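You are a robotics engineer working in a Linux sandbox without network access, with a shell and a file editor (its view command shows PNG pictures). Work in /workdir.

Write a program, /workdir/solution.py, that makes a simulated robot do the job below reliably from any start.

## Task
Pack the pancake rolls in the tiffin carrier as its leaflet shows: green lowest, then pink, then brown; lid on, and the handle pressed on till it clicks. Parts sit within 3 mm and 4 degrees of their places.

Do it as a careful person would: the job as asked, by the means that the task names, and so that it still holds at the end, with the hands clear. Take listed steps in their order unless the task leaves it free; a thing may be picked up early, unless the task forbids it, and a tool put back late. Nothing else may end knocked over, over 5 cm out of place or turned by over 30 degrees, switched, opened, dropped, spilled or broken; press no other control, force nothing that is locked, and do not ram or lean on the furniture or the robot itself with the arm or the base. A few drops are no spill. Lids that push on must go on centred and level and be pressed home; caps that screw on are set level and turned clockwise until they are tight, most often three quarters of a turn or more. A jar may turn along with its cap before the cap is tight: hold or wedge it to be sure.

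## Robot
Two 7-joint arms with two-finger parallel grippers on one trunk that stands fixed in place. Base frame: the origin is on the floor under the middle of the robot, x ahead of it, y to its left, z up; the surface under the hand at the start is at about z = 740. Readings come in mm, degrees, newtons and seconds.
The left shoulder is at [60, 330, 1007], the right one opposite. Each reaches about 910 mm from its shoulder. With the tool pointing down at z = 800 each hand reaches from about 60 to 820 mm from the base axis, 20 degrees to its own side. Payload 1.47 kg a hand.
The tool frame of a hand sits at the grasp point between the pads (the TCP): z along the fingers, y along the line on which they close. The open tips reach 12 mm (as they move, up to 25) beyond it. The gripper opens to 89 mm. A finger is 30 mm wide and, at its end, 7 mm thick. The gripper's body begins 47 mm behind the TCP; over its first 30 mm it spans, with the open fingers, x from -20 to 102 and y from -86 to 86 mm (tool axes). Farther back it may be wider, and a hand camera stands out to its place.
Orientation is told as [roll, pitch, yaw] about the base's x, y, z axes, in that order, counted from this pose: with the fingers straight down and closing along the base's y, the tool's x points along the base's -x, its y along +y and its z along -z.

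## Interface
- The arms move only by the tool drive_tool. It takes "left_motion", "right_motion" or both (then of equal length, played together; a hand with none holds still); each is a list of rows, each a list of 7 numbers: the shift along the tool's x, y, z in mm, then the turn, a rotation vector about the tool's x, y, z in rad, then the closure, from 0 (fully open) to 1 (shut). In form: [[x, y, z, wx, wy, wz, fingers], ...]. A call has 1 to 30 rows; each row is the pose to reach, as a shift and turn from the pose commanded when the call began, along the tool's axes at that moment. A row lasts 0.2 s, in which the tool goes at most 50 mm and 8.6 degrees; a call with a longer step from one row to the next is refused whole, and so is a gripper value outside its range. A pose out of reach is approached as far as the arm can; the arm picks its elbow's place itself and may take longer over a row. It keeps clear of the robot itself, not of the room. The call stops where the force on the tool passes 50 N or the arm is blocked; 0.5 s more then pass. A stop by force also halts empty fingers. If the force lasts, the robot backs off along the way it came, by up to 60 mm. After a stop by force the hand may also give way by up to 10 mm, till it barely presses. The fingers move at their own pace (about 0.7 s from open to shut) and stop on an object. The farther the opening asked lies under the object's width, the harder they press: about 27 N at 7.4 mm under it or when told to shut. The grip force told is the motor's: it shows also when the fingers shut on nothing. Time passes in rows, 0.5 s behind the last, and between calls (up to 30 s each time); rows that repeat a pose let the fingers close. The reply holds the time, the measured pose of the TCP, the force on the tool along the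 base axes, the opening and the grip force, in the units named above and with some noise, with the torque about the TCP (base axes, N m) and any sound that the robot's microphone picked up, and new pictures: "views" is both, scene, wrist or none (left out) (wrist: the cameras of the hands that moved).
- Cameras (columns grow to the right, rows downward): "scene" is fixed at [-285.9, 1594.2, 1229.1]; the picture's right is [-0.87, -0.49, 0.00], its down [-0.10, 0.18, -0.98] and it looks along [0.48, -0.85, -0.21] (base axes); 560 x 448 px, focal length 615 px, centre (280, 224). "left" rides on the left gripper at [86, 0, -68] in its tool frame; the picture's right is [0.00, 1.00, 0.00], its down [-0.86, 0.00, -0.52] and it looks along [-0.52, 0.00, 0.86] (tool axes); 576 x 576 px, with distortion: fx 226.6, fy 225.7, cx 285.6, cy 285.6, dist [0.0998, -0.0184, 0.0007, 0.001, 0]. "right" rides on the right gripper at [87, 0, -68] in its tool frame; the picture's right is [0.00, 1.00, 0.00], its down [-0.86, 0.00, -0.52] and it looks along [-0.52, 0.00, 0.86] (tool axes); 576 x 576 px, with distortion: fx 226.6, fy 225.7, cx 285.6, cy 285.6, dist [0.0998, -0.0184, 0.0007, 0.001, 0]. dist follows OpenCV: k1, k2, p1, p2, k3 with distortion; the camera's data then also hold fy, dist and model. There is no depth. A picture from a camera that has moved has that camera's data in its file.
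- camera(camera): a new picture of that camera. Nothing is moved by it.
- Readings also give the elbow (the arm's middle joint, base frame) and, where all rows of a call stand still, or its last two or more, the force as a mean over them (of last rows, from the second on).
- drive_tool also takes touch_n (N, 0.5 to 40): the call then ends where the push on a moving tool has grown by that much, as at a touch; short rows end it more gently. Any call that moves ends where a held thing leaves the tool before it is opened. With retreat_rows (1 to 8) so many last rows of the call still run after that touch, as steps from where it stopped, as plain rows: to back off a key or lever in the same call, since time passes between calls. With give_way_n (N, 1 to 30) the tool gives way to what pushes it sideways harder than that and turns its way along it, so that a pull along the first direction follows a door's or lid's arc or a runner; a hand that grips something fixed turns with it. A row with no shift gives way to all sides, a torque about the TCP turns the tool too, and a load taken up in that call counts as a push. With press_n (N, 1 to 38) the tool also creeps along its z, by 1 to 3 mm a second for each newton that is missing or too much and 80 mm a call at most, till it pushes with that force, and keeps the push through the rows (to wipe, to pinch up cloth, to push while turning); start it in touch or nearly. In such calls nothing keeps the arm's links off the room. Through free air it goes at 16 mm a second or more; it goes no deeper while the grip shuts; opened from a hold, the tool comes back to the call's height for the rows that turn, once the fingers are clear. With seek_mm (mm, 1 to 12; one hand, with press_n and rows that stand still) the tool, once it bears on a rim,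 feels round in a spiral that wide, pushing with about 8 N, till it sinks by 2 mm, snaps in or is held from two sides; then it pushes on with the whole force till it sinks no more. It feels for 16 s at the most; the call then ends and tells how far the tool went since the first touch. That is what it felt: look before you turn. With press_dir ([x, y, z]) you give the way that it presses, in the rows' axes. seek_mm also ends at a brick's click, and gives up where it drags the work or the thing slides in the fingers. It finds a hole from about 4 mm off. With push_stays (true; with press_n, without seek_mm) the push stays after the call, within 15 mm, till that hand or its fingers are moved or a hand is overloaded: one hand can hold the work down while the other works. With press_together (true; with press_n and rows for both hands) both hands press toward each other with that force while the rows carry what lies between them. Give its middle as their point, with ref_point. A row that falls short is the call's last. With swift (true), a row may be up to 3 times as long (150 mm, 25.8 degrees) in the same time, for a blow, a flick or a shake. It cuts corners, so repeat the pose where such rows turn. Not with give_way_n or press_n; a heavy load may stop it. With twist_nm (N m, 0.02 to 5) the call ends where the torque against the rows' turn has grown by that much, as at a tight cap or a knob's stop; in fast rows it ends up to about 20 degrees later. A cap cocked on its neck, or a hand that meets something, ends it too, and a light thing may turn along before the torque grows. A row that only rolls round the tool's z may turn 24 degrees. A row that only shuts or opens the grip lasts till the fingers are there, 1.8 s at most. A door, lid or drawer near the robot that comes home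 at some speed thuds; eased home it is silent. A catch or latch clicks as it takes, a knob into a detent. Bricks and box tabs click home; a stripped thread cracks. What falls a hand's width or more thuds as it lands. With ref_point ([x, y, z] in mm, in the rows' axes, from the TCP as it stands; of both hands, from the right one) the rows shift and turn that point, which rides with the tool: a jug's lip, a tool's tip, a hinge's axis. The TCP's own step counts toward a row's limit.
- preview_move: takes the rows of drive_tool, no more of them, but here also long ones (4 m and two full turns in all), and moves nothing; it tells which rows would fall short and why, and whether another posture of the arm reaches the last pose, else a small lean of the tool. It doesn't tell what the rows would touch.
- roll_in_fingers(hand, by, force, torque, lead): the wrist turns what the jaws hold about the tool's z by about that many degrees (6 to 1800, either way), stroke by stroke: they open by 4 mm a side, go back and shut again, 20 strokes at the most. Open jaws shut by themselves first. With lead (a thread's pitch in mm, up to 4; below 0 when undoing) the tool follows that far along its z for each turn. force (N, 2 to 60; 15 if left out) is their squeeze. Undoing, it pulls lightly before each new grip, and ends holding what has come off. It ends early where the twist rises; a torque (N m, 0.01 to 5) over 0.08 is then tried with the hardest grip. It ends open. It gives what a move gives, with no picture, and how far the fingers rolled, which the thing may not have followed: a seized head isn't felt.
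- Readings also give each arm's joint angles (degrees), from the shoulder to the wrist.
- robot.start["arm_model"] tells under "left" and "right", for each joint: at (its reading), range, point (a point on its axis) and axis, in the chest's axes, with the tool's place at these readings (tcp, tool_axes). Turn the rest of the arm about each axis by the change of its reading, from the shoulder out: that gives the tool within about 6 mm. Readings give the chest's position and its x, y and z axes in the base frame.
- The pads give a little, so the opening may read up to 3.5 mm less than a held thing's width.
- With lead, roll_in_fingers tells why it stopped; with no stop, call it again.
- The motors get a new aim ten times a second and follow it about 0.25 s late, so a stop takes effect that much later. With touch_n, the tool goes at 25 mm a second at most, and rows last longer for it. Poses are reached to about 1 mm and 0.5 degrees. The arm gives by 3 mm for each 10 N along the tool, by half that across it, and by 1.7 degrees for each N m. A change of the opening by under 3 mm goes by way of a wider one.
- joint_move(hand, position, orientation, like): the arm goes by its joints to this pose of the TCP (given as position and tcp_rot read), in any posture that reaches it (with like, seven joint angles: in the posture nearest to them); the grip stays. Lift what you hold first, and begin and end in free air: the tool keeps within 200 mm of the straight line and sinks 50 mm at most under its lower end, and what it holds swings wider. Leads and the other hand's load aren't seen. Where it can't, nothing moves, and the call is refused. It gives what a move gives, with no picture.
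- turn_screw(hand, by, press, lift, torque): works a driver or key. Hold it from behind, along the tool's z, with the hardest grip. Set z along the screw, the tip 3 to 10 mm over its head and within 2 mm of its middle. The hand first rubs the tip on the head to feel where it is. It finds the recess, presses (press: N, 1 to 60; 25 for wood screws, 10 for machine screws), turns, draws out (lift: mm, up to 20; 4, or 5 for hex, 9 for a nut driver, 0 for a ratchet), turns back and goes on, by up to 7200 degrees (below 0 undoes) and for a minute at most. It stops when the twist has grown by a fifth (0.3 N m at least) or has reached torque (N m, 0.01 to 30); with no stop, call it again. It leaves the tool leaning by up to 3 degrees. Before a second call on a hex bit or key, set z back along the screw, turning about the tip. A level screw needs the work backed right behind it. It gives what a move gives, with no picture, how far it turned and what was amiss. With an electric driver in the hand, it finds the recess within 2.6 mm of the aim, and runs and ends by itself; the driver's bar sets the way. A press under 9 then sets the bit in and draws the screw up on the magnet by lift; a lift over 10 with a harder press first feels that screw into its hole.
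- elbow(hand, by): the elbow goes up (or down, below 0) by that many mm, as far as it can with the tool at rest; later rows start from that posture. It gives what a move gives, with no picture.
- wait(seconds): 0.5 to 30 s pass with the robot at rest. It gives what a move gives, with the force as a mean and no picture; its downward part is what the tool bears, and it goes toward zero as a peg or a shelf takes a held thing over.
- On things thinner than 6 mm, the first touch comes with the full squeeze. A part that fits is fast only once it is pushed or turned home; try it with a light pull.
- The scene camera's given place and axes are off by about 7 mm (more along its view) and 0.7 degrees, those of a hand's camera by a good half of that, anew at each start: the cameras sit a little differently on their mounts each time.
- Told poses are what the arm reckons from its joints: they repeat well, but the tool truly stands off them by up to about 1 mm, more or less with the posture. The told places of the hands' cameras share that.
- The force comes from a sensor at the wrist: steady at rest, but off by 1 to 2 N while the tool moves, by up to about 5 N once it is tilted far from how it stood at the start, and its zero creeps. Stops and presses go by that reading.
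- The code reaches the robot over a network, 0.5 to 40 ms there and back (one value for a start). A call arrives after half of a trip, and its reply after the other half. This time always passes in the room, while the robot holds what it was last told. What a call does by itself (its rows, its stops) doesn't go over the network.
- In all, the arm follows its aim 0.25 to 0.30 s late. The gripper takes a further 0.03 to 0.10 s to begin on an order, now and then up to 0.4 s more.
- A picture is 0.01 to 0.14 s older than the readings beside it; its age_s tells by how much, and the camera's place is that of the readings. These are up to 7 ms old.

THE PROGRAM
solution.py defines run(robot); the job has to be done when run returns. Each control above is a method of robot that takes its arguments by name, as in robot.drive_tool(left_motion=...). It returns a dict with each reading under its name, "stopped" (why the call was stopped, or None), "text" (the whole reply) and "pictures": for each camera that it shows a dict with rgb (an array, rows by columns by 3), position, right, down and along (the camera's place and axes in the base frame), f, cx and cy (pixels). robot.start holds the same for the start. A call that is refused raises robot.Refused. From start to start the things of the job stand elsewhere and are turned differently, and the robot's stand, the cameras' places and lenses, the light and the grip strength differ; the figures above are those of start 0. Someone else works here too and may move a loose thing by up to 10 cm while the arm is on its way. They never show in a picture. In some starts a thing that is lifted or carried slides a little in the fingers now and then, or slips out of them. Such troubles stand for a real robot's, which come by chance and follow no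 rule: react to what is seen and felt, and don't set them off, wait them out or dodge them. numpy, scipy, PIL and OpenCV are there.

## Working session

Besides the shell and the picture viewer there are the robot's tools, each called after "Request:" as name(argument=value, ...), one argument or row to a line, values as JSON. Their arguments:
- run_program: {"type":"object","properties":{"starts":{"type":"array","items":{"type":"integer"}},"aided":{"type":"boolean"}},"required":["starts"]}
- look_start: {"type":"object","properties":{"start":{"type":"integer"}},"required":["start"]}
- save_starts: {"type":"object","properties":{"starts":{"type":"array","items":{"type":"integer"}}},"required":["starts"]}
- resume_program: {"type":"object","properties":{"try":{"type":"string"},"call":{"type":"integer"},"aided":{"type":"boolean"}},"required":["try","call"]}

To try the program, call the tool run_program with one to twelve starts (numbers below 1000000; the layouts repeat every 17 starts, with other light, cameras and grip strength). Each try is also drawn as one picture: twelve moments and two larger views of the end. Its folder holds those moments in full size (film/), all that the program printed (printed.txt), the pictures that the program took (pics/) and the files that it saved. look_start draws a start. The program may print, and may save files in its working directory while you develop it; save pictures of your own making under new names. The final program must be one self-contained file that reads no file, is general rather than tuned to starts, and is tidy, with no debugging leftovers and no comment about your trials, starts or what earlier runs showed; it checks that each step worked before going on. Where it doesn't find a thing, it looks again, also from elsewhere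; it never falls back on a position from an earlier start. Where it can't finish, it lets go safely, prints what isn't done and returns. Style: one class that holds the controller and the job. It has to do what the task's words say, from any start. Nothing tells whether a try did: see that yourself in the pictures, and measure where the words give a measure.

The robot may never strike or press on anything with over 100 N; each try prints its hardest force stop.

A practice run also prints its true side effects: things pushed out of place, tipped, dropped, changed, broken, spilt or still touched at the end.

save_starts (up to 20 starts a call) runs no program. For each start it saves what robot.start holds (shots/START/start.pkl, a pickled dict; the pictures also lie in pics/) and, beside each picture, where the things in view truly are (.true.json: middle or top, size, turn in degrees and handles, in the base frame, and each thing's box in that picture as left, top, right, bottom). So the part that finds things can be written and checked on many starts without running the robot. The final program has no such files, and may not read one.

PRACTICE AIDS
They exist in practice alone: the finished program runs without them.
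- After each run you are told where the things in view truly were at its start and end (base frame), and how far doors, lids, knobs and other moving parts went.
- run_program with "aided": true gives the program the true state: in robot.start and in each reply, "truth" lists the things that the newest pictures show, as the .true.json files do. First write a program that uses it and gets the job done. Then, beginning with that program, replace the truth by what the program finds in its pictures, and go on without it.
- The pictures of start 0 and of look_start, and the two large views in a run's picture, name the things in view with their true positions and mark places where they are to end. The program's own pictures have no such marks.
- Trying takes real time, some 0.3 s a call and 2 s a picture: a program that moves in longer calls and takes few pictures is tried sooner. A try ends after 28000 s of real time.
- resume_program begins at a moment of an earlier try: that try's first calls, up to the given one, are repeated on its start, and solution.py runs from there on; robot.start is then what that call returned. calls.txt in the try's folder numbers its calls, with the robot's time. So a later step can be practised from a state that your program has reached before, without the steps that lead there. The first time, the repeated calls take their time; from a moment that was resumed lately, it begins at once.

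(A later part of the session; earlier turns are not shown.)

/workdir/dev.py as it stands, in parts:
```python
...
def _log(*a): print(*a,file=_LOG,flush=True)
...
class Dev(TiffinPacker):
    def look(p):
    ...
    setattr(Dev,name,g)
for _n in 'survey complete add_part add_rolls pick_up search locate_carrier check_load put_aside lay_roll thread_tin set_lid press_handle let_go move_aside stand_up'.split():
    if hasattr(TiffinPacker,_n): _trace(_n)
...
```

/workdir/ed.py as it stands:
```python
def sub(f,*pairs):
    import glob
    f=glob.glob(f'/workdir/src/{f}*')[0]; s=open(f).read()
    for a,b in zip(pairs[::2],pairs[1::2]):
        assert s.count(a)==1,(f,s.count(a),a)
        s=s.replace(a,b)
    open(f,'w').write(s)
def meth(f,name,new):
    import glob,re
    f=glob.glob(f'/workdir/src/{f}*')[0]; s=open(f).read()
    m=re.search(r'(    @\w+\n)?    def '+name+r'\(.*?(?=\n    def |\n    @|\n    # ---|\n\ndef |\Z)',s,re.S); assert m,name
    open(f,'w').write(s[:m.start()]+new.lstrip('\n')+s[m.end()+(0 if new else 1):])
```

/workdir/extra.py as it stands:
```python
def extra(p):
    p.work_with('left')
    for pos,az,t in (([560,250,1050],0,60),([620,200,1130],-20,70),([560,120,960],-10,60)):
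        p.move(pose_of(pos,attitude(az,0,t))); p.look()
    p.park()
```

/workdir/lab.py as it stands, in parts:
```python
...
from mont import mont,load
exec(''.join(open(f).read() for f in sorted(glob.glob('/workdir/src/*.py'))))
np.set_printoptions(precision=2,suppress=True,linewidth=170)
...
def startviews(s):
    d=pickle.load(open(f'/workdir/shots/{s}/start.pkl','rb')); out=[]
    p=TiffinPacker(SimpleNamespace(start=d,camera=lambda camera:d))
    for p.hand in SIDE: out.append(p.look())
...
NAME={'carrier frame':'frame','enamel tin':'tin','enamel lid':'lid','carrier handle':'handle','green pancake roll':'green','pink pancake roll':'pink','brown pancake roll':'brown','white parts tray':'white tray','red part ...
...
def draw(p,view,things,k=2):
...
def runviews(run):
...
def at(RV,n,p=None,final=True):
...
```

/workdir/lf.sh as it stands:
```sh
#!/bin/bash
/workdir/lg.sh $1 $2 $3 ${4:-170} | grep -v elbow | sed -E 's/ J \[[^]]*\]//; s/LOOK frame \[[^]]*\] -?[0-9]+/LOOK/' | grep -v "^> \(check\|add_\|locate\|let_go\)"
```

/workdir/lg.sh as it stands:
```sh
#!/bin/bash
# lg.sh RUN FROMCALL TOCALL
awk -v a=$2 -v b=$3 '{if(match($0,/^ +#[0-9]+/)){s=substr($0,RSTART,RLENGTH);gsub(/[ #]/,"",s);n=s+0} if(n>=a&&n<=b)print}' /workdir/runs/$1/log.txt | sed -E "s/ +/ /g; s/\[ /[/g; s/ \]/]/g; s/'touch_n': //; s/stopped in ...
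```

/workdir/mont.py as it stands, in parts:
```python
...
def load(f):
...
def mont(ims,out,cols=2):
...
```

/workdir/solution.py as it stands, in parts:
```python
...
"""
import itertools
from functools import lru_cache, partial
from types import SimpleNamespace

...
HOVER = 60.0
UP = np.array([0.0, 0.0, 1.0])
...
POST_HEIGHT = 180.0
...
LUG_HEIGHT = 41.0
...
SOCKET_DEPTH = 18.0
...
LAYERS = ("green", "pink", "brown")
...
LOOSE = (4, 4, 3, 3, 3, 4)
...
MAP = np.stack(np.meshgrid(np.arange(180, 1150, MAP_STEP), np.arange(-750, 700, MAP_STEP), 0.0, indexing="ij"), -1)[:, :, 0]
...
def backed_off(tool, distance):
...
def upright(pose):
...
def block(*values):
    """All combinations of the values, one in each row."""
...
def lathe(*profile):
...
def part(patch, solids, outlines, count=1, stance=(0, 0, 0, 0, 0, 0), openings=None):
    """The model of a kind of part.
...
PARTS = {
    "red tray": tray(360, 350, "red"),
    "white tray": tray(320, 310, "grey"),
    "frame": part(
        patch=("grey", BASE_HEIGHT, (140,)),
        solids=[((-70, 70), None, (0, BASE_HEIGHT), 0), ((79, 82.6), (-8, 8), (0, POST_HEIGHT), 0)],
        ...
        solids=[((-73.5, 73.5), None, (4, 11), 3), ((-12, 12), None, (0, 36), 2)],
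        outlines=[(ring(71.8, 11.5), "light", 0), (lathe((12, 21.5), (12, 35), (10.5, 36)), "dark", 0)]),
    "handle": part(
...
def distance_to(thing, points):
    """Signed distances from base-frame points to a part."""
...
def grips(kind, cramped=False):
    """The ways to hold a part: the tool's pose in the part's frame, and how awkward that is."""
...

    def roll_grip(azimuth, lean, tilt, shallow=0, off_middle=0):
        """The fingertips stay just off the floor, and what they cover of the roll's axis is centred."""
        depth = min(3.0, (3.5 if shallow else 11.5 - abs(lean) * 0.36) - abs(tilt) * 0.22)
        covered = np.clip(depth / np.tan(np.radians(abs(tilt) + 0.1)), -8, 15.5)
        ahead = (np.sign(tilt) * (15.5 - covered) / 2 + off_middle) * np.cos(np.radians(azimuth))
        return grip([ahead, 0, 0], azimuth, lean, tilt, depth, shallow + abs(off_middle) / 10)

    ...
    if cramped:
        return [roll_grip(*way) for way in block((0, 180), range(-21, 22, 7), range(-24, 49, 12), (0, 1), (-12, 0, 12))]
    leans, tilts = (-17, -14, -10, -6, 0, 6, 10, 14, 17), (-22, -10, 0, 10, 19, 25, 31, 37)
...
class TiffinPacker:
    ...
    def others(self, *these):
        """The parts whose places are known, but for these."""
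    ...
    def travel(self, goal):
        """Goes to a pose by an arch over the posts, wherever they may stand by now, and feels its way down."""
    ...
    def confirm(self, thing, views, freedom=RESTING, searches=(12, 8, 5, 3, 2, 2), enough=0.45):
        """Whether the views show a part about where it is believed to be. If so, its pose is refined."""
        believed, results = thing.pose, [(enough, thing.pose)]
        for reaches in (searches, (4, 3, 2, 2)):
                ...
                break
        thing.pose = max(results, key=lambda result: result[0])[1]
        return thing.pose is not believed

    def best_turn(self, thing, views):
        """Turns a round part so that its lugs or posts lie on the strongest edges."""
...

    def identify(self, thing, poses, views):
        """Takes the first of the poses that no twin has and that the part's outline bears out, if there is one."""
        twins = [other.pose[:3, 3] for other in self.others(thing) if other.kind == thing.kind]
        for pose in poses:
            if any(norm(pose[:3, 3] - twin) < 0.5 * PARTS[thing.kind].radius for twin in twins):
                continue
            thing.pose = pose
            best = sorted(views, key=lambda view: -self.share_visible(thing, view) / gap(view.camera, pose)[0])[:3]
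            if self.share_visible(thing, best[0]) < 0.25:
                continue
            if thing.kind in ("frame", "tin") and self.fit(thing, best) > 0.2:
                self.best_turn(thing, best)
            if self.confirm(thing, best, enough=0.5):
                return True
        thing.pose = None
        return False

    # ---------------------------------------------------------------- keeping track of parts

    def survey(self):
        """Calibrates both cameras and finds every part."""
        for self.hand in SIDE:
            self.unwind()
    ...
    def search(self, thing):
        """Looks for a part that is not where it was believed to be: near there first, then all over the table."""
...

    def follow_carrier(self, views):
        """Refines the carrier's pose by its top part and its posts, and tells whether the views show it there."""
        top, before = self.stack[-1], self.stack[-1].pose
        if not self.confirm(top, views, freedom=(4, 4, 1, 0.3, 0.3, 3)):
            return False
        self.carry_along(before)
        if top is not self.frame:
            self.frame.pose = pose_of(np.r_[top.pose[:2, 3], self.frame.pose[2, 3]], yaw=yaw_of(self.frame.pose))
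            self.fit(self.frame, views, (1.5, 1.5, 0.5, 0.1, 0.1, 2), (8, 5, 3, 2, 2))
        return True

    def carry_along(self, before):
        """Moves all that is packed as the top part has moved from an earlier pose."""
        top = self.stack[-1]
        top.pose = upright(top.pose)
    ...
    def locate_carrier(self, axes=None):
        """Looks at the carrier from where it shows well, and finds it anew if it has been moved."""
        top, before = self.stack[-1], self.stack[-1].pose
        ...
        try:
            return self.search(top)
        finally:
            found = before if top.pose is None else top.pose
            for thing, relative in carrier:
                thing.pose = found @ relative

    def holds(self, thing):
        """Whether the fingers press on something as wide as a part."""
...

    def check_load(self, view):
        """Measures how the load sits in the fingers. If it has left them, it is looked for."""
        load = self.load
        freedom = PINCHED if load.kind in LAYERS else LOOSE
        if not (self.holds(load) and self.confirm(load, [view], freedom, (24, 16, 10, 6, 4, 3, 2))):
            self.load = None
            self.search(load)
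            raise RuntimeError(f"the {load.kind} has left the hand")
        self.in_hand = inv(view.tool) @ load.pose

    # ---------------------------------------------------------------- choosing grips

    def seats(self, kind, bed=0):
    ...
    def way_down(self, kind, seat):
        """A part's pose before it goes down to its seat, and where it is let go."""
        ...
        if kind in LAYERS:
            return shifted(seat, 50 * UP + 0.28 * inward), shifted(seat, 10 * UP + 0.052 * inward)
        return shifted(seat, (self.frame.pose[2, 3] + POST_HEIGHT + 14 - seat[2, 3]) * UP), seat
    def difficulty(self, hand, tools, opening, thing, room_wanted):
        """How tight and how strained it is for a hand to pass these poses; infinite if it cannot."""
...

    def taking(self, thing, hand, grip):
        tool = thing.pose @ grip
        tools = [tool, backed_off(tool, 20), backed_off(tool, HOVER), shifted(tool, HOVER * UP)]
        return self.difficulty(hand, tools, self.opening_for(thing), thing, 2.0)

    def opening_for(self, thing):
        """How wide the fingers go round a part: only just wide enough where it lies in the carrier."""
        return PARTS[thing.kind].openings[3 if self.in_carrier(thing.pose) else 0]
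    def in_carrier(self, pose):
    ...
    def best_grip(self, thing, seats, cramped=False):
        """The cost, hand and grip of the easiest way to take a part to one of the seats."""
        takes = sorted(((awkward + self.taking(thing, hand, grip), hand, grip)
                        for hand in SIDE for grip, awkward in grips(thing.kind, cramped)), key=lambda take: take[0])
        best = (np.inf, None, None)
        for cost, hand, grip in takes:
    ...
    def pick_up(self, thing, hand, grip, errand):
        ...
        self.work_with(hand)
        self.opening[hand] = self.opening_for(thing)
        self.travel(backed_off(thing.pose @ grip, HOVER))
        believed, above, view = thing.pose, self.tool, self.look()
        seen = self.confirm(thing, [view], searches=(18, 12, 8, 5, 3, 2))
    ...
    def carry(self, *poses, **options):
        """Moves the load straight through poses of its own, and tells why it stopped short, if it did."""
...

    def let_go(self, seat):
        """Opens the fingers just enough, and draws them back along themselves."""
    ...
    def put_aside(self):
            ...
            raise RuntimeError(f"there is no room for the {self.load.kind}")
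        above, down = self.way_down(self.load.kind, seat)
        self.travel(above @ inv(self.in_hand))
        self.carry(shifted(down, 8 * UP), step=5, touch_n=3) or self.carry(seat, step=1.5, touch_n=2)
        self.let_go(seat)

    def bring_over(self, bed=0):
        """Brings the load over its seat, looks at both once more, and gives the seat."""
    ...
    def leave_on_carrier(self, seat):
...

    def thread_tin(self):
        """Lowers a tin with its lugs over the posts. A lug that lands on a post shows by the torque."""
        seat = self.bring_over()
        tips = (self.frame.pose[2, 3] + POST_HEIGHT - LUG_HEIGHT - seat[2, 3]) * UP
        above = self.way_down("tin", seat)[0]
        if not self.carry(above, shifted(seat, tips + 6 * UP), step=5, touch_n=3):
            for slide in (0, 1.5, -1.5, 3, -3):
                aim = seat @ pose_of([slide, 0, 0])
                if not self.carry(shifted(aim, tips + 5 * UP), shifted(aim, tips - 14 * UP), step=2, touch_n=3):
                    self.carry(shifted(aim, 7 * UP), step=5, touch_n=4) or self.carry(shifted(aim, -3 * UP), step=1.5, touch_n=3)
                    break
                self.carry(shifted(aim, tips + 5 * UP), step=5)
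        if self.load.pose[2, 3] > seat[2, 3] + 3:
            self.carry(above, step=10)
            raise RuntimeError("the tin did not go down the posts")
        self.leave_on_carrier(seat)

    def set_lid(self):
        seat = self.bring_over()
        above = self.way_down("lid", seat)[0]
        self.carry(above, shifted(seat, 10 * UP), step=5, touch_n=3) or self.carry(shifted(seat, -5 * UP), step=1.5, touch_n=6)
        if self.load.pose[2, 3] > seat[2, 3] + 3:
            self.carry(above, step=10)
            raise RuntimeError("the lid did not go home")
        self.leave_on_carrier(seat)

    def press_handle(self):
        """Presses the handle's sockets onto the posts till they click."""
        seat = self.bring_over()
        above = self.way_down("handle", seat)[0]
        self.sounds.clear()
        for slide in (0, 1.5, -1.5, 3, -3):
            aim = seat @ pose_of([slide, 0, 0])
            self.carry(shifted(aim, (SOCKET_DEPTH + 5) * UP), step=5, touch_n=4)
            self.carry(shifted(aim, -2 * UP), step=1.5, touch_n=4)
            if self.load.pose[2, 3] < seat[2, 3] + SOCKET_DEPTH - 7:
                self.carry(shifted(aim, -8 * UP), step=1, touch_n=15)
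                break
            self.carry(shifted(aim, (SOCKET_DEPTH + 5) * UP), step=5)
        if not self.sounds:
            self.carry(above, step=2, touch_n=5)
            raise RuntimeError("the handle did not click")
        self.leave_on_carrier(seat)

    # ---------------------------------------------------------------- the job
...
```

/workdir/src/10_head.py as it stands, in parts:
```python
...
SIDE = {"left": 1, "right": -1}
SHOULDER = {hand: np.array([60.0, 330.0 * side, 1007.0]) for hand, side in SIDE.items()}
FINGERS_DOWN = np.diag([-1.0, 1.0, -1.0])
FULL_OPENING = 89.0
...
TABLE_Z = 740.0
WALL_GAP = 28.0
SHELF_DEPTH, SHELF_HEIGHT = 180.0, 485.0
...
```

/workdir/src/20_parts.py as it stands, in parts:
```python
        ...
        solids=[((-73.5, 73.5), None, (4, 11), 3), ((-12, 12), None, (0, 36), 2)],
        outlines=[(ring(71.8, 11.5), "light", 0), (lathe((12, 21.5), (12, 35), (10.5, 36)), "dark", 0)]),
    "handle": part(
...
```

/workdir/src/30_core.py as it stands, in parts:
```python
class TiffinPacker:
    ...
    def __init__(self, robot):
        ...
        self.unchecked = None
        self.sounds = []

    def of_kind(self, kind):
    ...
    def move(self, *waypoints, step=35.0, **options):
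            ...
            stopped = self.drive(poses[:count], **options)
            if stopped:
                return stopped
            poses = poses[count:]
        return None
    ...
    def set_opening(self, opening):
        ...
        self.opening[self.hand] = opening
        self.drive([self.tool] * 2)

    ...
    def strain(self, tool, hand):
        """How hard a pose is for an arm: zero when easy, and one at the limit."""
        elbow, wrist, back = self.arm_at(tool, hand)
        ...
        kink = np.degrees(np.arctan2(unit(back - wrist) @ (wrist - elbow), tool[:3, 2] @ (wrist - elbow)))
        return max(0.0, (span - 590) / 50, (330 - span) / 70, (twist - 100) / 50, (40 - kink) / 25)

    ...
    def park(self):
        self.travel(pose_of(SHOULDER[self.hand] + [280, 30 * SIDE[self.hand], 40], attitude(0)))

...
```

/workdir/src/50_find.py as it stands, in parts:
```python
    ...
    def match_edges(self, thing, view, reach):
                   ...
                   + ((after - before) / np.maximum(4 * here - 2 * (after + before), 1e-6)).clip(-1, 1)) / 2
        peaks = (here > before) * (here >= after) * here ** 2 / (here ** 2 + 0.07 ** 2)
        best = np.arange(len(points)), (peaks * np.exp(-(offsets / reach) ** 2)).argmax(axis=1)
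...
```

```bash
cd /workdir && export OMP_NUM_THREADS=1 && python st.py '012*' '013*' 2>&1 | tail -3; python - <<'E'
from lab import *
RV=runviews('014_start9'); p,v=at(RV,249)
a=draw(p,v,[],1)
for y,c in ((-527.5,(255,0,0)),(-545,(0,0,255))):
    for q in project(v,np.c_[np.arange(300,1000,20),np.full(35,y),np.full(35,740)]): cv2.circle(a,tuple(q.round().astype(int)),1,c,-1)
import os
F=sorted(glob.glob('runs/014_start9/film/*')); print(F)
b=load(F[8]); print(b.shape)
mont([a,b],'/tmp/a.png',2)
E
```

```text
side 12 mean [40.86 42.73  1.87 -0.04 -0.22  6.6 ] sd [0.2  0.83 0.89 0.43 0.53 1.04] x 41.1 43.9 y -1.0 0.7
mid 5 mean [-0.03  0.64  0.67 -0.01  0.46  1.03] sd [0.32 0.48 0.55 0.27 0.59 0.85] x -0.1 1.3 y -0.5 1.3
grip force [0.   0.7  1.3  2.33 2.7 ] after lift [0.   0.57 1.35 2.1  2.8 ]
['runs/014_start9/film/00_0s.png', 'runs/014_start9/film/01_27s.png', 'runs/014_start9/film/02_61s.png', 'runs/014_start9/film/03_83s.png', 'runs/014_start9/film/04_148s.png', 'runs/014_start9/film/05_188s.png', 'runs/014_start9/film/06_264s.png', 'runs/014_start9/film/07_335s.png', 'runs/014_start9/film/08_422s.png', 'runs/014_start9/film/09_528s.png', 'runs/014_start9/film/10_725s.png', 'runs/014_start9/film/11_775s.png']
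(400, 640, 3)
```

View /tmp/a.png

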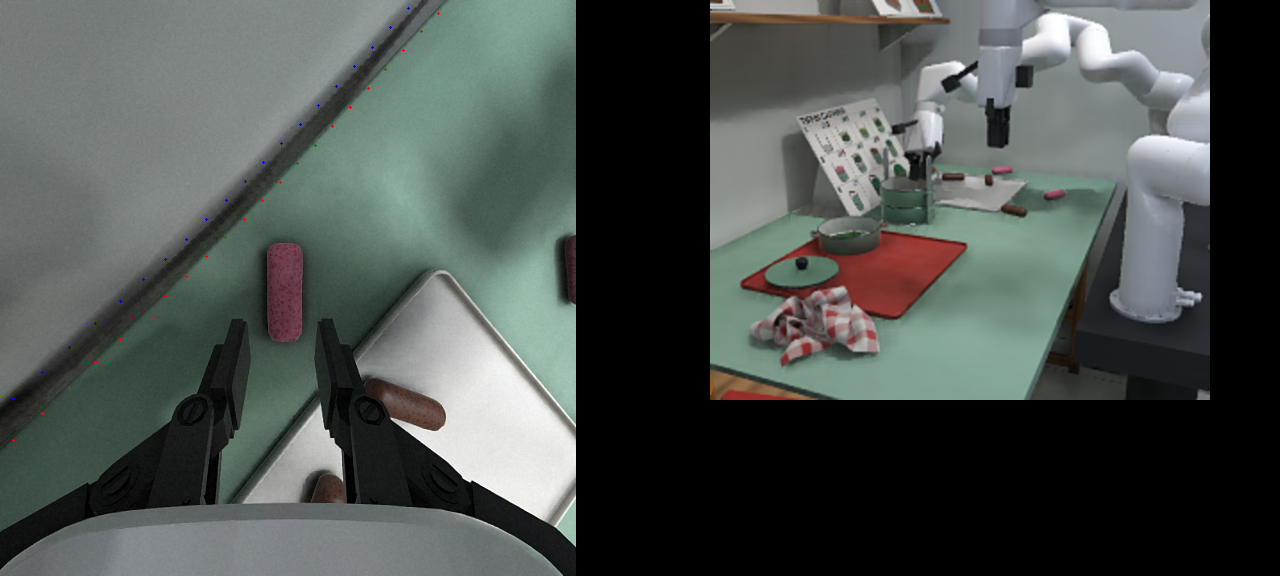

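```bash
cd /workdir && export OMP_NUM_THREADS=1 && ./lf.sh 014_start12 204 213 170 | grep -v misfit | sed -E 's/LOOK.*/LOOK/'; ./lf.sh 014_start4 399 407 170 | sed -E 's/LOOK.*(ti\([^)]*857)/LOOK \1/' | uniq; python - <<'E'
from lab import *
for run,n in (('014_start5',137),('014_start9',253),('014_start9',279)):
    p,v=at(runviews(run),n); p.in_hand=inv(v.tool)@p.load.pose; b=p.load.pose
    print(p.fit(p.load,[v],PINCHED,(24,16,10,6,4,3,2)),gap(b,p.load.pose))
for s in (0,4,5,9,12):
    R=pickle.load(open(f'runs/014_start{s}/rec.pkl','rb')); o=[]; last=None
    for r in R:
        if r['load'] is None: last=None; continue
        k,q=r['things'][r['load']]; c=[t for t in r['truth'] if NAME.get(t['name'])==k]
        t=min(c,key=lambda t:norm(t['centre']-q[:3,3])); x=apply(inv(r['view'].tool),t['centre'])
        if last is not None and norm(x-last)>1.8: o.append('%s#%d %.0f'%(k,r['view'].n,norm(x-last)))
        last=x
    print(s,o)
E
```

```text
 #204 t533 l 6 {3} [533.5 -126.4 837.1] [0 10.2 -166.2] F [-0.5 -0.6 0.4] w 35.5 0.1 ['stops so far: 1, the hardest at 53 N']
 #205 LOOK
 fit green [205] sup 0.88 [545.2 -121.7 755.8] -165.2 moved 3.0 0.8 err [-0.8 1.3 -0.2] yaw 0.8 tilt 0.0/0
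 #206 t537 l 15 {3} [541.2 -123.1 777.4] [-0.1 10.1 -165.1] F [-0.5 -0.8 0.5] w 35.5 0.0 ['stops so far: 1, the hardest at 53 N']
 #207 t539 l 2 [541 -123.2 776.6] [-0.1 10.2 -165.1] F [-0.3 -0.8 0.4] w 26.8 0.1 ['stops so far: 1, the hardest at 53 N', 'stopped in row 2 (le
 #208 t540 l 2 [541.1 -123.2 776.6] [-0.1 10.2 -165.1] F [-0.3 -0.8 0.5] w 35.5 0.0 ['stops so far: 1, the hardest at 53 N']
 #209 t541 l 3 [532.9 -126.3 837] [0.2 10.3 -166.3] F [-0.5 -0.6 0.4] w 35.5 0.1 ['stops so far: 1, the hardest at 53 N']
> search green 
 #210 t543 l 7 [490.6 -135.9 987] [-0.2 19.7 -166.5] F [-0.4 -1.1 0.4] w 35.5 0.0 ['stops so far: 1, the hardest at 53 N']
 #211 LOOK
 fit green [211] sup 0.56 [586.8 31.8 763.9] -179.3 moved 1.0 0.7 err [-22.2 3.8 2.9] yaw 0.7 tilt 0.0/0
 fit green [211] sup 0.57 [586.7 31.8 763.9] -179.3 moved 1.1 0.7 err [-22.3 3.8 2.9] yaw 0.7 tilt 0.0/0
 #212 t546 l 6 [529.7 19.5 967.4] [-0.2 20 -166.4] F [-0.2 -0.9 0.5] w 35.5 0.0 ['stops so far: 1, the hardest at 53 N']
 #213 LOOK
 fit green [211, 213] sup 0.58 [590.7 30.6 766.2] 179.6 moved 4.8 2.1 
 fit green [211, 213] sup 0.48 [588.4 30.7 766] 179.8 moved 2.9 1.4 
!! pick_up RuntimeError('the fingers missed the green')
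!! complete LookupError('too many attempts went wrong')
 #399 t773 l 7 [651.2 116.9 980.5] [0 15.5 -160.4] F [-1 -0.4 -1] w 24.8 19.7 
 #400 LOOK gr(41.0,2.0,761|2,0) gr(-42.0,0.0,761|0,0) gr(1.0,1.0,761|1,0) ti(-1.0,1.0,767|1,0) pi(-2.0,2.0,806|0,0) pi(-41.0,1.0,806|-1,0) pi(39.
 fit lid [400] sup 0.50 [656.1 118 935] -0.2 moved 0.6 0.4 err [0.2 -0 -0] yaw 0.0 tilt 0.3/0
 fit lid [400] sup 0.50 [656.1 118 935] -0.2 moved 0.6 0.3 err [0.2 -0 -0] yaw 0.0 tilt 0.2/0
 fit tin [400, 397] sup 0.80 [656.1 117.6 835.8] 89.5 moved 0.0 0.1 err [0 -1.4 1.3] yaw 0.5 tilt 0.1/0
 fit frame [400, 397] sup 0.55 [655.7 118.1 740.7] -89.5 moved 0.6 0.0 err [0.7 -1.9 0.7] yaw 0.5 tilt 0.0/0
 #401 t778 l 13 {3} [650.8 116.1 928.9] [-0.1 15.5 -160.9] F [-1.2 -0.4 -1.3] w 24.8 19.9 
 #402 t780 l 11 {6} [651.7 116.3 918.9] [0 15.6 -160.9] F [-1.6 -0.2 0.4] w 24.8 20.1 ['TOUCH11']
 #403 t781 l 2 [651.7 116.3 918.9] [0 15.6 -160.9] F [-1.3 -0.4 0] w 40.0 0.0 
 #404 t783 l 5 [641.5 112.7 957.6] [0 15.6 -160.9] F [-1.2 -0.2 0] w 40.0 0.1 
 #405 t784 l 4 [594.9 97.1 990] [0 15.6 -160.9] F [-1.3 -0.3 -0.1] w 40.0 0.0 
 #406 LOOK gr(41.0,2.0,761|2,0) gr(-42.0,0.0,761|0,0) gr(1.0,1.0,761|1,0) ti(-1.0,1.0,767|1,0) pi(-1.0,2.0,806|0,0) pi(-41.0,1.0,806|-1,0) pi(39.
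 fit lid [406] sup 0.49 [656 117.4 873.3] -0.6 moved 0.6 0.1 err [-1 -0.6 0.3] yaw 0.0 tilt 0.0/0
 fit frame [406] sup 0.74 [654.9 117.5 740.1] -90.0 moved 1.1 0.4 err [-0.1 -2.5 0.1] yaw 0.0 tilt 0.0/0
 misfit lid 0.00 [0 0 38]
> complete handle 
0.037866574 (np.float64(2.0187539255503597), np.float64(0.09389692418648705))
0.06370823 (np.float64(0.2060510016430872), np.float64(0.049061698419665616))
0.06315518 (np.float64(2.773176863146416), np.float64(0.081058237849141))
0 []
4 ['tin#308 4']
5 ['tin#214 2', 'tin#223 3', 'pink#299 2']
9 ['tin#84 3']
12 ['green#168 2']
```

```bash
cd /workdir && export OMP_NUM_THREADS=1 OPENBLAS_NUM_THREADS=1 && grep -h "#207" runs/014_start12/log.txt | cut -c150-330; python - <<'E'
from ed import *
sub('10','WALL_GAP = 28.0','WALL_GAP = 8.0',
'FINGERS_DOWN = ','PARKED = {hand: np.array([340.0, 360.0 * side, 1047.0]) for hand, side in SIDE.items()}\nOTHER = {"left": "right", "right": "left"}\nFINGERS_DOWN = ')
sub('30','''        return max(0.0, (span - 590) / 50, (330 - span) / 70, (twist - 100) / 50, (40 - kink) / 25)''',
'''        apart = norm((np.array([tool[:3, 3], back]) - PARKED[OTHER[hand]] - [30, 0, 0])[:, :2], axis=1).min()
        return max(0.0, (span - 590) / 50, (330 - span) / 70, (twist - 100) / 50, (40 - kink) / 25, (320 - apart) / 100)''',
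'"""How hard a pose is for an arm: zero when easy, and one at the limit."""','"""How hard a pose is for an arm while the other is parked: zero when easy, and one at the limit."""',
'pose_of(SHOULDER[self.hand] + [280, 30 * SIDE[self.hand], 40], attitude(0))','pose_of(PARKED[self.hand], attitude(0))',
'''        self.drive([self.tool] * 2)''','''        if self.drive([self.tool] * 2):
            self.drive([self.tool] * 2)''',
'''            if stopped:
                return stopped
''','''            if stopped and "left the tool" in stopped and not self.load:
                return self.move(*waypoints, step=step, **options)
            if stopped:
                return stopped
''',
'''        self.sounds = []
''','''        self.setbacks = []
        self.sounds = []
''')
E
cat > t8.py <<'E'
from lab import *
import lab
src=''.join(open(f).read() for f in sorted(glob.glob('/workdir/src/*.py')))
for c in ('0.07','0.04','0.025'):
    g={}; exec(src.replace('0.07 ** 2',c+' ** 2'),g); out=[]
    for run,ns in (('014_start4',range(385,480)),('014_start5',range(10,60)),('014_start9',range(10,60)),('014_start0',range(10,60))):
        RV=runviews(run)
        for n in [n for n in RV if n in ns][:]:
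            p,v=at(RV,n,g['TiffinPacker'](SimpleNamespace(start=None))); lid=p.of_kind('lid')[0]; T=[t for t in v.truth if t.kind=='lid']
            if not T: continue
            lid.pose=T[0].pose
            if p.share_visible(lid,v)<.5 or gap(v.camera,lid.pose)[0]>450: continue
            a=p.fit(lid,[v]); lid.pose=shifted(T[0].pose,[25,10,0]); b=p.fit(lid,[v]); out.append((a,b))
    print(c); print(np.array(out).T)
E
python t8.py
```

```text
 1, the hardest at 53 N', 'stopped in row 2 (left hand): the held thing left the tool; the commanded pose is now the measured one']
0.07
[[0.91 0.69 0.06 0.51 0.51 0.59 0.71 0.76 0.76 0.72 0.75 0.74 0.71 0.75 0.83 0.95 0.96]
 [0.11 0.06 0.13 0.05 0.05 0.06 0.1  0.15 0.18 0.11 0.15 0.16 0.16 0.17 0.15 0.96 0.19]]
0.04
[[0.95 0.74 0.09 0.53 0.58 0.68 0.73 0.81 0.8  0.74 0.8  0.79 0.74 0.8  0.88 0.97 0.98]
 [0.16 0.09 0.14 0.11 0.05 0.06 0.15 0.19 0.24 0.17 0.24 0.2  0.14 0.24 0.2  0.21 0.2 ]]
0.025
[[0.96 0.75 0.13 0.54 0.63 0.72 0.74 0.83 0.83 0.75 0.82 0.82 0.75 0.82 0.9  0.98 0.98]
 [0.21 0.13 0.17 0.15 0.11 0.1  0.18 0.29 0.3  0.25 0.27 0.3  0.19 0.31 0.27 0.3  0.23]]
```

```bash
cd /workdir && export OMP_NUM_THREADS=1 OPENBLAS_NUM_THREADS=1 && cat > t8.py <<'E'
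from lab import *
src=''.join(open(f).read() for f in sorted(glob.glob('/workdir/src/*.py')))
a='(ring(71.8, 11.5), "light", 0), '
for c in (a,a+'(ring(73, 9.5), "dark", 0), ',a+'(ring(72, 9), "dark", 1.3), ','(ring(72.3, 10.5), "", 0), '):
    g={}; exec(src.replace(a,c),g); out=[]
    for run,ns in (('014_start4',range(385,480)),('014_start5',range(10,60)),('014_start9',range(10,60)),('014_start0',range(10,60))):
        RV=runviews(run)
        for n in [n for n in RV if n in ns][:]:
            p,v=at(RV,n,g['TiffinPacker'](SimpleNamespace(start=None))); lid=p.of_kind('lid')[0]; T=[t for t in v.truth if t.kind=='lid']
            if not T: continue
            if p.load: p.in_hand=inv(v.tool)@p.load.pose
            if p.load is not lid: lid.pose=T[0].pose
            if p.share_visible(lid,v)<.5 or gap(v.camera,lid.pose)[0]>450: continue
            s=p.fit(lid,[v]); out.append((n,s,*(lid.pose-T[0].pose)[:3,3]))
    print(c); np.set_printoptions(precision=2); print(np.array(out).T[1]);np.set_printoptions(precision=1); print(np.array(out).T[2:])
E
python t8.py
```

```text
(ring(71.8, 11.5), "light", 0), 
[0.91 0.68 0.55 0.5  0.51 0.59 0.71 0.79 0.78 0.72 0.8  0.78 0.71 0.8  0.83 0.95 0.96]
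[[-0.1 -0.1  5.6  0.1 -0.9 -0.8 -0.3  0.2 -0.2 -0.5  0.  -0.1 -0.3  0.   0.4 -0.2 -1. ]
 [-1.  -0.7  1.6 -0.  -0.5 -0.3  0.2  0.5  0.7  1.   0.6  0.5  0.4  0.4  1.2  0.6 -0.6]
 [ 0.   0.7 31.5  0.9 -0.2 -0.2 -0.  -0.2 -0.2 -0.1 -0.2 -0.3 -0.1 -0.3 -0.2  0.5 -0.2]]
(ring(71.8, 11.5), "light", 0), (ring(73, 9.5), "dark", 0), 
[0.67 0.6  0.68 0.68 0.61 0.62 0.66 0.77 0.77 0.66 0.78 0.76 0.66 0.76 0.65 0.63 0.66]
[[-0.  -0.1  5.4  0.3 -0.6 -0.5 -0.5  0.4  0.1 -0.7  0.3  0.1 -0.5  0.3  0.5 -0.3 -1.1]
 [-1.  -0.6  1.4 -0.1 -0.6 -0.4  0.   1.1  1.2  0.9  1.3  1.1  0.3  1.   1.3  0.5 -0.7]
 [ 0.1  0.8 32.2  1.3  0.9  0.9  0.4  0.3  0.1  0.3  0.1  0.1  0.3  0.1 -0.   0.5 -0.1]]
(ring(71.8, 11.5), "light", 0), (ring(72, 9), "dark", 1.3), 
[0.75 0.61 0.69 0.69 0.63 0.64 0.68 0.82 0.83 0.67 0.82 0.83 0.67 0.83 0.65 0.67 0.71]
[[-0.  -0.1  5.5  0.2 -0.7 -0.6 -0.3  0.1 -0.2 -0.5 -0.  -0.2 -0.3 -0.   0.3 -0.3 -1.1]
 [-1.  -0.7  1.5 -0.1 -0.5 -0.4  0.1  0.6  0.8  1.   0.8  0.6  0.4  0.5  1.1  0.5 -0.7]
 [ 0.1  0.8 31.9  1.   0.6  0.7  0.2  0.4  0.4  0.   0.3  0.3  0.1  0.3  0.1  0.5 -0.1]]
(ring(72.3, 10.5), "", 0), 
[0.92 0.82 0.86 0.92 0.93 0.88 0.91 0.93 0.94 0.91 0.92 0.91 0.91 0.93 0.94 0.94 0.95]
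[[-0.4 -0.6  5.1  0.9 -0.6  0.1  0.7  0.3  0.1  0.4  0.2  0.1  0.6  0.3  0.5  0.4 -0.3]
 [-1.1 -0.8  1.4  0.2 -0.5 -0.6  0.3  0.2  0.4  1.2  0.4  0.2  0.5  0.1  1.6  1.8  0.5]
 [-0.2  0.9 31.7  1.6  1.8  0.8 -0.3 -0.3 -0.2 -0.5 -0.4 -0.4 -0.4 -0.3 -0.5  0.2 -0.5]]
```

```bash
cd /workdir && export OMP_NUM_THREADS=1 OPENBLAS_NUM_THREADS=1 && python - <<'E'
from ed import *
sub('10','import itertools\n','import itertools\nfrom contextlib import suppress\n')
sub('20','''        outlines=[(ring(71.8, 11.5), "light", 0), (lathe(''','''        outlines=[(ring(71.8, 11.5), "light", 0), (ring(72, 9), "dark", 1.3),
                  (lathe(''',
'''        depth = min(3.0, (3.5 if shallow else 11.5 - abs(lean) * 0.36) - abs(tilt) * 0.22)''',
'''        depth = min(3.0, 11.5 - shallow - abs(lean) * 0.36 - abs(tilt) * 0.22)''',
'shallow + abs(off_middle) / 10)','(shallow / 5) ** 2 + abs(off_middle) / 10)',
'''        return [roll_grip(*way) for way in block((0, 180), range(-21, 22, 7), range(-24, 49, 12), (0, 1), (-12, 0, 12))]''',
'''        ways = block((0, 180), range(-20, 21, 5), range(-24, 49, 12), (0, 3.5, 7), (-12, 0, 12))
        return [roll_grip(*way) for way in ways if abs(way[1]) * 0.36 + way[3] < 11]''')
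sub('50','''        """Whether the views show a part about where it is believed to be. If so, its pose is refined."""''',
'''        """How well the views show a part about where it is believed to be, or zero. Its pose is refined."""''',
'''        believed, results = thing.pose, [(enough, thing.pose)]''','''        believed, results = thing.pose, []''',
'''        thing.pose = max(results, key=lambda result: result[0])[1]
        return thing.pose is not believed
''','''        found, pose = max(results, key=lambda result: result[0])
        thing.pose = pose if found > enough else believed
        return found if found > enough else 0.0
''')
meth('50','identify','''
    def identify(self, thing, poses, views):
        """Takes the pose that the part's outline bears out best and that no twin has. Tells whether there is one."""
        def taken(pose):
            return any(distance_to(twin, pose[:3, 3]) < 4 for twin in self.others(thing) if twin.kind == thing.kind)

        chosen, most = None, 0.0
        for pose in itertools.filterfalse(taken, poses):
            thing.pose = pose
            best = sorted(views, key=lambda view: -self.share_visible(thing, view) / gap(view.camera, pose)[0])[:3]
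            if self.share_visible(thing, best[0]) < 0.25:
                continue
            if thing.kind in ("frame", "tin") and self.fit(thing, best) > 0.2:
                self.best_turn(thing, best)
            found = self.confirm(thing, best, enough=0.5)
            if found > most + 0.1 and not taken(thing.pose):
                chosen, most = thing.pose, found
            if most > 0.7:
                break
        thing.pose = chosen
        return chosen is not None
''')
meth('60','carry_along','')
meth('60','follow_carrier','''
    def follow_carrier(self, views):
        """Refines the carrier's pose by its top part and its posts, and tells whether the views show it there."""
        top, before = self.stack[-1], self.stack[-1].pose
        if not self.confirm(top, views, freedom=(4, 4, 1, 0.3, 0.3, 3)):
            return False
        top.pose = upright(top.pose)
        if top is not self.unchecked:
            for thing in self.stack[:-1] + self.packed_rolls:
                thing.pose = top.pose @ inv(upright(before)) @ thing.pose
        if top.kind in ("tin", "lid"):
            self.fit(self.frame, views, (0.2, 0.2, 0.2, 0.02, 0.02, 0.3), (5, 3, 2, 2))
        return True
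''')
sub('60','''        try:
            return self.search(top)
        finally:
            found = before if top.pose is None else top.pose
            for thing, relative in carrier:
                thing.pose = found @ relative
''','''        try:
            views = self.search(top)
        finally:
            found = before if top.pose is None else top.pose
            for thing, relative in carrier:
                thing.pose = found @ relative
        if top.kind == "lid":
            self.best_turn(self.frame, views)
            self.fit(self.frame, views, (1, 1, 0.2, 0.02, 0.02, 2), (5, 3, 2, 2))
        raise RuntimeError("the carrier has been moved")
''','''        """Looks at the carrier from where it shows well, and finds it anew if it has been moved."""''',
'''        """Gives views from where the carrier shows well. If it has been moved, it is found anew."""''')
meth('60','check_load','''
    def check_load(self, view):
        """Measures how the load sits in the fingers. If it has left them, it is looked for."""
        load = self.load
        freedom = PINCHED if load.kind in LAYERS else LOOSE
        if self.confirm(load, [view], freedom, (24, 16, 10, 6, 4, 3, 2), enough=0.3 if self.holds(load) else 0.45):
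            self.in_hand = inv(view.tool) @ load.pose
        elif not self.holds(load):
            self.load = None
            self.search(load)
            raise RuntimeError(f"the {load.kind} has left the hand")
''')
sub('70','0.052 * inward','0.03 * inward',
'''        takes = sorted(((awkward + self.taking(thing, hand, grip), hand, grip)
                        for hand in SIDE for grip, awkward in grips(thing.kind, cramped)), key=lambda take: take[0])
''','''        ways = grips(thing.kind, cramped or self.in_carrier(thing.pose))
        takes = sorted(((awkward + self.taking(thing, hand, grip), hand, grip) for hand in SIDE for grip, awkward in ways),
                       key=lambda take: take[0])
''',
'''    def taking(self, thing, hand, grip):
        tool = thing.pose @ grip
        tools = [tool, backed_off(tool, 20), backed_off(tool, HOVER), shifted(tool, HOVER * UP)]
        return self.difficulty(hand, tools, self.opening_for(thing), thing, 2.0)
''','''    def taking(self, thing, hand, grip):
        """The difficulty of taking a part. It grows with each earlier attempt of the same sort."""
        tool = thing.pose @ grip
        tools = [tool, backed_off(tool, 20), backed_off(tool, HOVER), shifted(tool, HOVER * UP)]
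        repeats = sum(norm((tool - tried)[:3, 3]) < 25 and gap(tool, tried)[1] < 20 for tried in self.attempts[hand])
        return repeats + self.difficulty(hand, tools, self.opening_for(thing), thing, 2.0)
''',
'''        self.opening[hand] = self.opening_for(thing)
''','''        self.opening[hand] = self.opening_for(thing)
        self.attempts[hand].append(thing.pose @ grip)
''',
'''        self.carry(shifted(down, 8 * UP), step=5, touch_n=3) or self.carry(seat, step=1.5, touch_n=2)
        self.let_go(seat)''','''        self.lower(seat, beyond=0, force=2)
        self.let_go(seat)''',
'''        above, down = self.way_down(self.load.kind, seat)
        self.travel(above @ inv(self.in_hand))
''','''        self.travel(self.way_down(self.load.kind, seat)[0] @ inv(self.in_hand))
''',
'''    def let_go(self, seat):''','''    def lower(self, pose, beyond, force):
        """Lowers the load to a pose and slowly a little beyond. Gives how far over the pose it comes to rest."""
        if not self.carry(shifted(pose, 8 * UP), step=5, touch_n=4):
            self.carry(shifted(pose, -beyond * UP), step=1.5, touch_n=force)
        return self.load.pose[2, 3] - pose[2, 3]

    def let_go(self, seat):''')
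sub('30','self.setbacks = []','self.attempts = {hand: [] for hand in SIDE}')
meth('70','thread_tin','''
    def thread_tin(self):
        """Lowers a tin with its lugs over the posts. Where a lug lands on a post, it tries beside that."""
        seat = self.bring_over()
        above = self.way_down("tin", seat)[0]
        tips = shifted(seat, (self.frame.pose[2, 3] + POST_HEIGHT - LUG_HEIGHT - seat[2, 3]) * UP)
        self.carry(above, step=5)
        for slide in (0, 1.5, -1.5, 3, -3):
            if self.lower(tips @ pose_of([slide, 0, 0]), beyond=14, force=3) < -11:
                break
            self.carry(shifted(self.load.pose, 8 * UP), step=5)
        if self.load.pose[2, 3] > tips[2, 3] - 11 or self.lower(seat @ pose_of([slide, 0, 0]), beyond=3, force=3) > 8:
            self.carry(above, step=10, touch_n=8)
            raise RuntimeError("the tin did not go down the posts")
        self.leave_on_carrier(seat)
''')
meth('70','set_lid','''
    def set_lid(self):
        seat = self.bring_over()
        above = self.way_down("lid", seat)[0]
        self.carry(above, step=5)
        if self.lower(seat, beyond=5, force=6) > 3:
            self.carry(above, step=10)
            raise RuntimeError("the lid did not go home")
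        self.leave_on_carrier(seat)
''')
meth('70','press_handle','''
    def press_handle(self):
        """Feels the handle's sockets onto the posts, presses till they click, and tries them with a light pull."""
        seat = self.bring_over()
        above = self.way_down("handle", seat)[0]
        self.sounds.clear()
        self.carry(above, step=5)
        if self.lower(shifted(seat, SOCKET_DEPTH * UP), beyond=8, force=3) > -4:
            self.drive([self.tool] * 5, press_n=12, press_dir=(-self.tool[2, :3]).tolist(), seek_mm=4)
        if not self.sounds:
            self.carry(shifted(self.load.pose, (seat[2, 3] - 6 - self.load.pose[2, 3]) * UP), step=1, touch_n=18)
        home = self.sounds or self.load.pose[2, 3] < seat[2, 3] + 1
        fast = self.carry(shifted(self.load.pose, 10 * UP), step=0.7, touch_n=3)
        if not (home and fast):
            self.carry(shifted(self.load.pose, 20 * UP), step=2, touch_n=6)
            raise RuntimeError("the handle did not click")
        self.leave_on_carrier(seat)
''')
E
cat > resume.py <<'E'
"""resume.py RUN CALL [extra.py]: builds solution.py that restores the packer's beliefs at that look."""
from lab import *
import base64
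run,n=sys.argv[1],int(sys.argv[2]); RV=runviews(run); r=RV[n][0]; last=RV[max(RV)][0]
st=pickle.load(open('shots/%d/start.pkl'%(int(run.split('start')[1])%17),'rb'))
S=dict(things=[None if q is None else q.tolist() for k,q in r['things']],load=r['load'],mount={h:m.tolist() for h,m in last['mount'].items()},colour={h:m.tolist() for h,m in last['colour'].items()},corner=last['corner'].tolist(),hand=r['view'].hand,start={k:st[k] for k in('arm_model','chest position')})
code='''
_S=%r
def _restore(p):
    p.robot.start={**p.robot.start,**_S['start']}; p.state=p.robot.start; p.hand=_S['hand']; p.robot.n=%d
    p.mount={h:np.array(m) for h,m in _S['mount'].items()}; p.table_colour={h:np.float32(m) for h,m in _S['colour'].items()}; p.corner=np.array(_S['corner'])
    p.on_table=(MAP[...,0]<p.corner[0])&(MAP[...,0]>p.corner[0]-750)&(MAP[...,1]>p.corner[1])
    p.opening={h:p.state[h+'_grip_width'] for h in SIDE}
    for t,q in zip(p.things,_S['things']): t.pose=None if q is None else np.array(q)
    if _S['load'] is not None:
        p.load=p.things[_S['load']]; p.in_hand=inv(p.tool)@p.load.pose; p.opening[p.hand]=PARTS[p.load.kind].openings[1]
        p.errand={'tin':p.thread_tin,'lid':p.set_lid,'handle':p.press_handle}.get(p.load.kind,p.put_aside)
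    ins=sorted([t for t in p.others(p.frame,p.load) if p.in_carrier(t.pose) and PARTS[t.kind].openings],key=lambda t:t.pose[2,3])
    p.stack+=[t for t in ins if t.kind not in LAYERS]; p.packed_rolls=[t for t in ins if t.kind in LAYERS and t.pose[2,3]<p.stack[-1].pose[2,3]]
    p.skip=[0,1,3,5,7,8][len(p.stack)-1]
    if 'before' in globals(): before(p)
_c=Dev.complete
def _complete(p,k):
    p.skip-=1
    if p.skip<0: _c(p,k)
Dev.survey=_restore; Dev.complete=_complete
'''%(json.loads(json.dumps(S,default=lambda o:o.tolist())),n)
open('solution.py','w').write(''.join(open(f).read() for f in sorted(glob.glob('src/*.py'))+['dev.py'])+code+''.join(open(f).read() for f in sys.argv[3:]))
E
cat > x1.py <<'E'
def before(p):
    seat=p.bring_over(); above=p.way_down('handle',seat)[0]
    for off in ([2.5,0,0],[-2.5,1,0]):
        o=pose_of(off); p.carry(above@o,step=5); _log('LOWER',p.lower(shifted(seat@o,SOCKET_DEPTH*UP),beyond=8,force=3))
        p.drive([p.tool]*5,press_n=4,press_dir=(-p.tool[2,:3]).tolist(),seek_mm=4); _log([l for l in p.state['text'].splitlines() if not l.startswith(('left','right','chest','truth'))]); p.look()
        if p.sounds: p.leave_on_carrier(seat); return
        p.carry(shifted(p.load.pose,20*UP),step=2,touch_n=8)
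E
python resume.py 014_start4 421 x1.py; sed -n 419,423p runs/014_start4/calls.txt | cut -c1-100
```

```text
419 807.3 s drive_tool
420 809.0 s drive_tool
421 809.0 s camera
422 812.3 s drive_tool
423 813.4 s elbow
```

Request:
resume_program(
  try="014_start4",
  call=421,
  aided=true,
)

```text
start 4: the program ran to its end; ended at 837 s after 18 calls; force stops 0; side effects: none; picture: runs/015_start4/film.png
truly, at the start (base frame, mm): carrier frame middle [655.0, 120.0, 830.0], turned -90.0 degrees; enamel tin middle [593.0, 331.0, 766.0], turned -135.0 degrees; green pancake roll middle [493.0, 91.0, 752.0], turned -89.0 degrees; green pancake roll middle [582.0, -213.0, 756.0], turned 63.0 degrees; green pancake roll middle [598.0, -91.0, 756.0], turned -40.0 degrees; enamel tin middle [593.0, 511.0, 766.0], turned -135.0 degrees; pink pancake roll middle [517.0, -404.0, 752.0], turned -176.0 degrees; pink pancake roll middle [568.0, -284.0, 756.0], turned 0.0 degrees; pink pancake roll middle [674.0, -234.0, 756.0], turned -42.0 degrees; enamel tin middle [767.0, 331.0, 766.0], turned -135.0 degrees; brown pancake roll middle [497.0, -102.0, 752.0], turned -94.0 degrees; brown pancake roll middle [769.0, 113.0, 752.0], turned 80.0 degrees; brown pancake roll middle [474.0, -246.0, 752.0], turned -13.0 degrees; enamel lid middle [767.0, 511.0, 762.0], turned -90.0 degrees; carrier handle middle [778.0, -170.0, 778.0], turned -90.0 degrees; white parts tray middle [668.0, -170.0, 746.0], turned -90.0 degrees
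truly, at the end (base frame, mm): carrier frame middle [655.0, 120.0, 830.0], turned -90.0 degrees; enamel tin middle [656.0, 121.0, 767.0], turned -89.0 degrees; green pancake roll middle [657.0, 79.0, 761.0], turned 2.0 degrees; green pancake roll middle [655.0, 162.0, 761.0], turned 0.0 degrees; green pancake roll middle [656.0, 119.0, 761.0], turned 1.0 degrees; enamel tin middle [656.0, 121.0, 812.0], turned 90.0 degrees; pink pancake roll middle [656.0, 161.0, 806.0], turned -1.0 degrees; pink pancake roll middle [656.0, 81.0, 806.0], turned 0.0 degrees; enamel tin middle [656.0, 119.0, 857.0], turned -91.0 degrees; brown pancake roll middle [658.0, 160.0, 851.0], turned 0.0 degrees; brown pancake roll middle [657.0, 118.0, 851.0], turned 179.0 degrees; brown pancake roll middle [656.0, 77.0, 851.0], turned 0.0 degrees; enamel lid middle [657.0, 118.0, 891.0], turned -91.0 degrees; carrier handle middle [655.0, 120.0, 936.0], turned -90.0 degrees
The carrier is packed.
```

```bash
cd /workdir; ./lf.sh 015_start4 421 440 420 | grep -v "misfit" | sed -E 's/LOOK.*(ti\([^)]*857)/LOOK \1/' | uniq
```

```text
 #422 LOOK ti(1.0,1.0,857|-1,0) li(2.0,2.0,891|0,0)
 fit handle [422] sup 0.82 [779.4 -169.6 794] -90.6 moved 1.3 0.7 err [1 0.5 0.3] yaw -0.6 tilt 0.7/0
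 #423 t813 r 13 [548.5 17.7 1010.1] [10.6 24.6 -85.4] F [-0.3 -0.4 -0.7] w 20.8 20.2 
 #425 t815 r 2 [523 39.3 1009.9] [10.4 24.9 -85] F [-0.4 -0.4 -0.4] w 20.8 19.6 
 #426 LOOK ti(1.0,1.0,857|-1,0) li(2.0,2.0,891|0,0)
 fit lid [426] sup 0.67 [656.8 118.1 873.1] -0.5 moved 0.8 0.1 err [-0.2 0.1 0.1] yaw 0.0 tilt 0.0/0
 fit frame [426] sup 0.46 [655.7 118.6 739.9] -89.9 moved 0.0 0.0 err [0.7 -1.4 -0.1] yaw 0.1 tilt 0.0/0
 #427 t817 r 6 [653.8 112.4 1003.5] [10.3 24.9 -85] F [-0.4 -0.6 -0.4] w 20.8 19.1 
 #428 LOOK ti(1.0,1.0,857|-1,0) li(2.0,2.0,891|0,0) ha(3.0,0.0,967|0,1)
 fit handle [428] sup 0.83 [655.7 117.7 933.2] -89.9 moved 0.6 0.4 err [1 0.7 0.5] yaw 0.1 tilt 0.5/1
 fit lid [428, 426] sup 0.73 [656.8 118.2 873.2] -0.4 moved 0.1 0.1 err [-0.2 0.2 0.2] yaw 0.0 tilt 0.0/0
 fit frame [428, 426] sup 0.55 [655.6 118.7 740] -89.6 moved 0.1 0.2 err [0.6 -1.3 0] yaw 0.4 tilt 0.0/0
 #429 t819 r 2 [651.9 110.8 1004.7] [11.1 24.7 -84.7] F [-0.3 -0.3 -0.5] w 20.8 20.0 
 #430 t820 r 3 {4} [653.7 110.1 998.6] [10.8 25.1 -84.8] F [-0.3 -0.6 -0.3] w 20.8 19.8 
 #431 t822 r 12 {3} [652.9 111.7 990.7] [10.8 24.9 -84.5] F [-0.4 -0.7 0.7] w 20.8 20.0 ['TOUCH8']
LOWER 0.36581317494790255
 #432 t829 r 5 {'press_n': 4, 'press_dir': [-0.42103581336749096, -0.16996309978504748, 0.8909777710882764], 'seek_mm': 4} [652.9 115.4 972.6] [11.4 24.8 -85.1] F [0.7 0 0.6] w 20.8 19.7 ['the right tool went since the first touch: [-0.3, 4.0, -18.0]', 'heard: snap', 'stopped in row 5 (right hand): it sank and bears again, or is held from two sides; the commanded pose is now t']
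['time: 828.8', 'the right tool went since the first touch: [-0.3, 4.0, -18.0]', 'heard: snap', 'stopped in row 5 (right hand): it sank and bears again, or is held from two sides; the commanded pose is now the measured one']
 #433 LOOK ti(1.0,1.0,857|-1,0) li(2.0,2.0,891|0,0) ha(0.0,0.0,936|0,0)
 #434 t830 r 2 [652.9 115.3 972.6] [11.4 24.8 -85.1] F [-0.4 -0.7 0.4] w 38.1 0.0 
 #435 t832 r 5 [646.1 97.7 1008.5] [11.5 24.8 -85.1] F [-0.3 -0.7 0.1] w 38.1 0.0 
> complete handle 
 #436 t833 r 4 [673.4 40.2 1044.2] [11.5 24.8 -85.1] F [-0.2 -0.4 0.2] w 38.1 0.1 
 #437 LOOK ti(1.0,1.0,857|-1,0) li(2.0,2.0,891|0,0) ha(0.0,0.0,936|0,0)
 fit handle [437] sup 0.89 [655.7 120.6 902] -90.1 moved 1.9 0.5 err [0.7 0.6 0.3] yaw -0.1 tilt 0.0/0
 #438 t837 r 17 [340.6 -361.1 1046] [-0.1 0.2 -179.9] F [-0.3 -0.2 -0.1] w 38.1 0.0 
```

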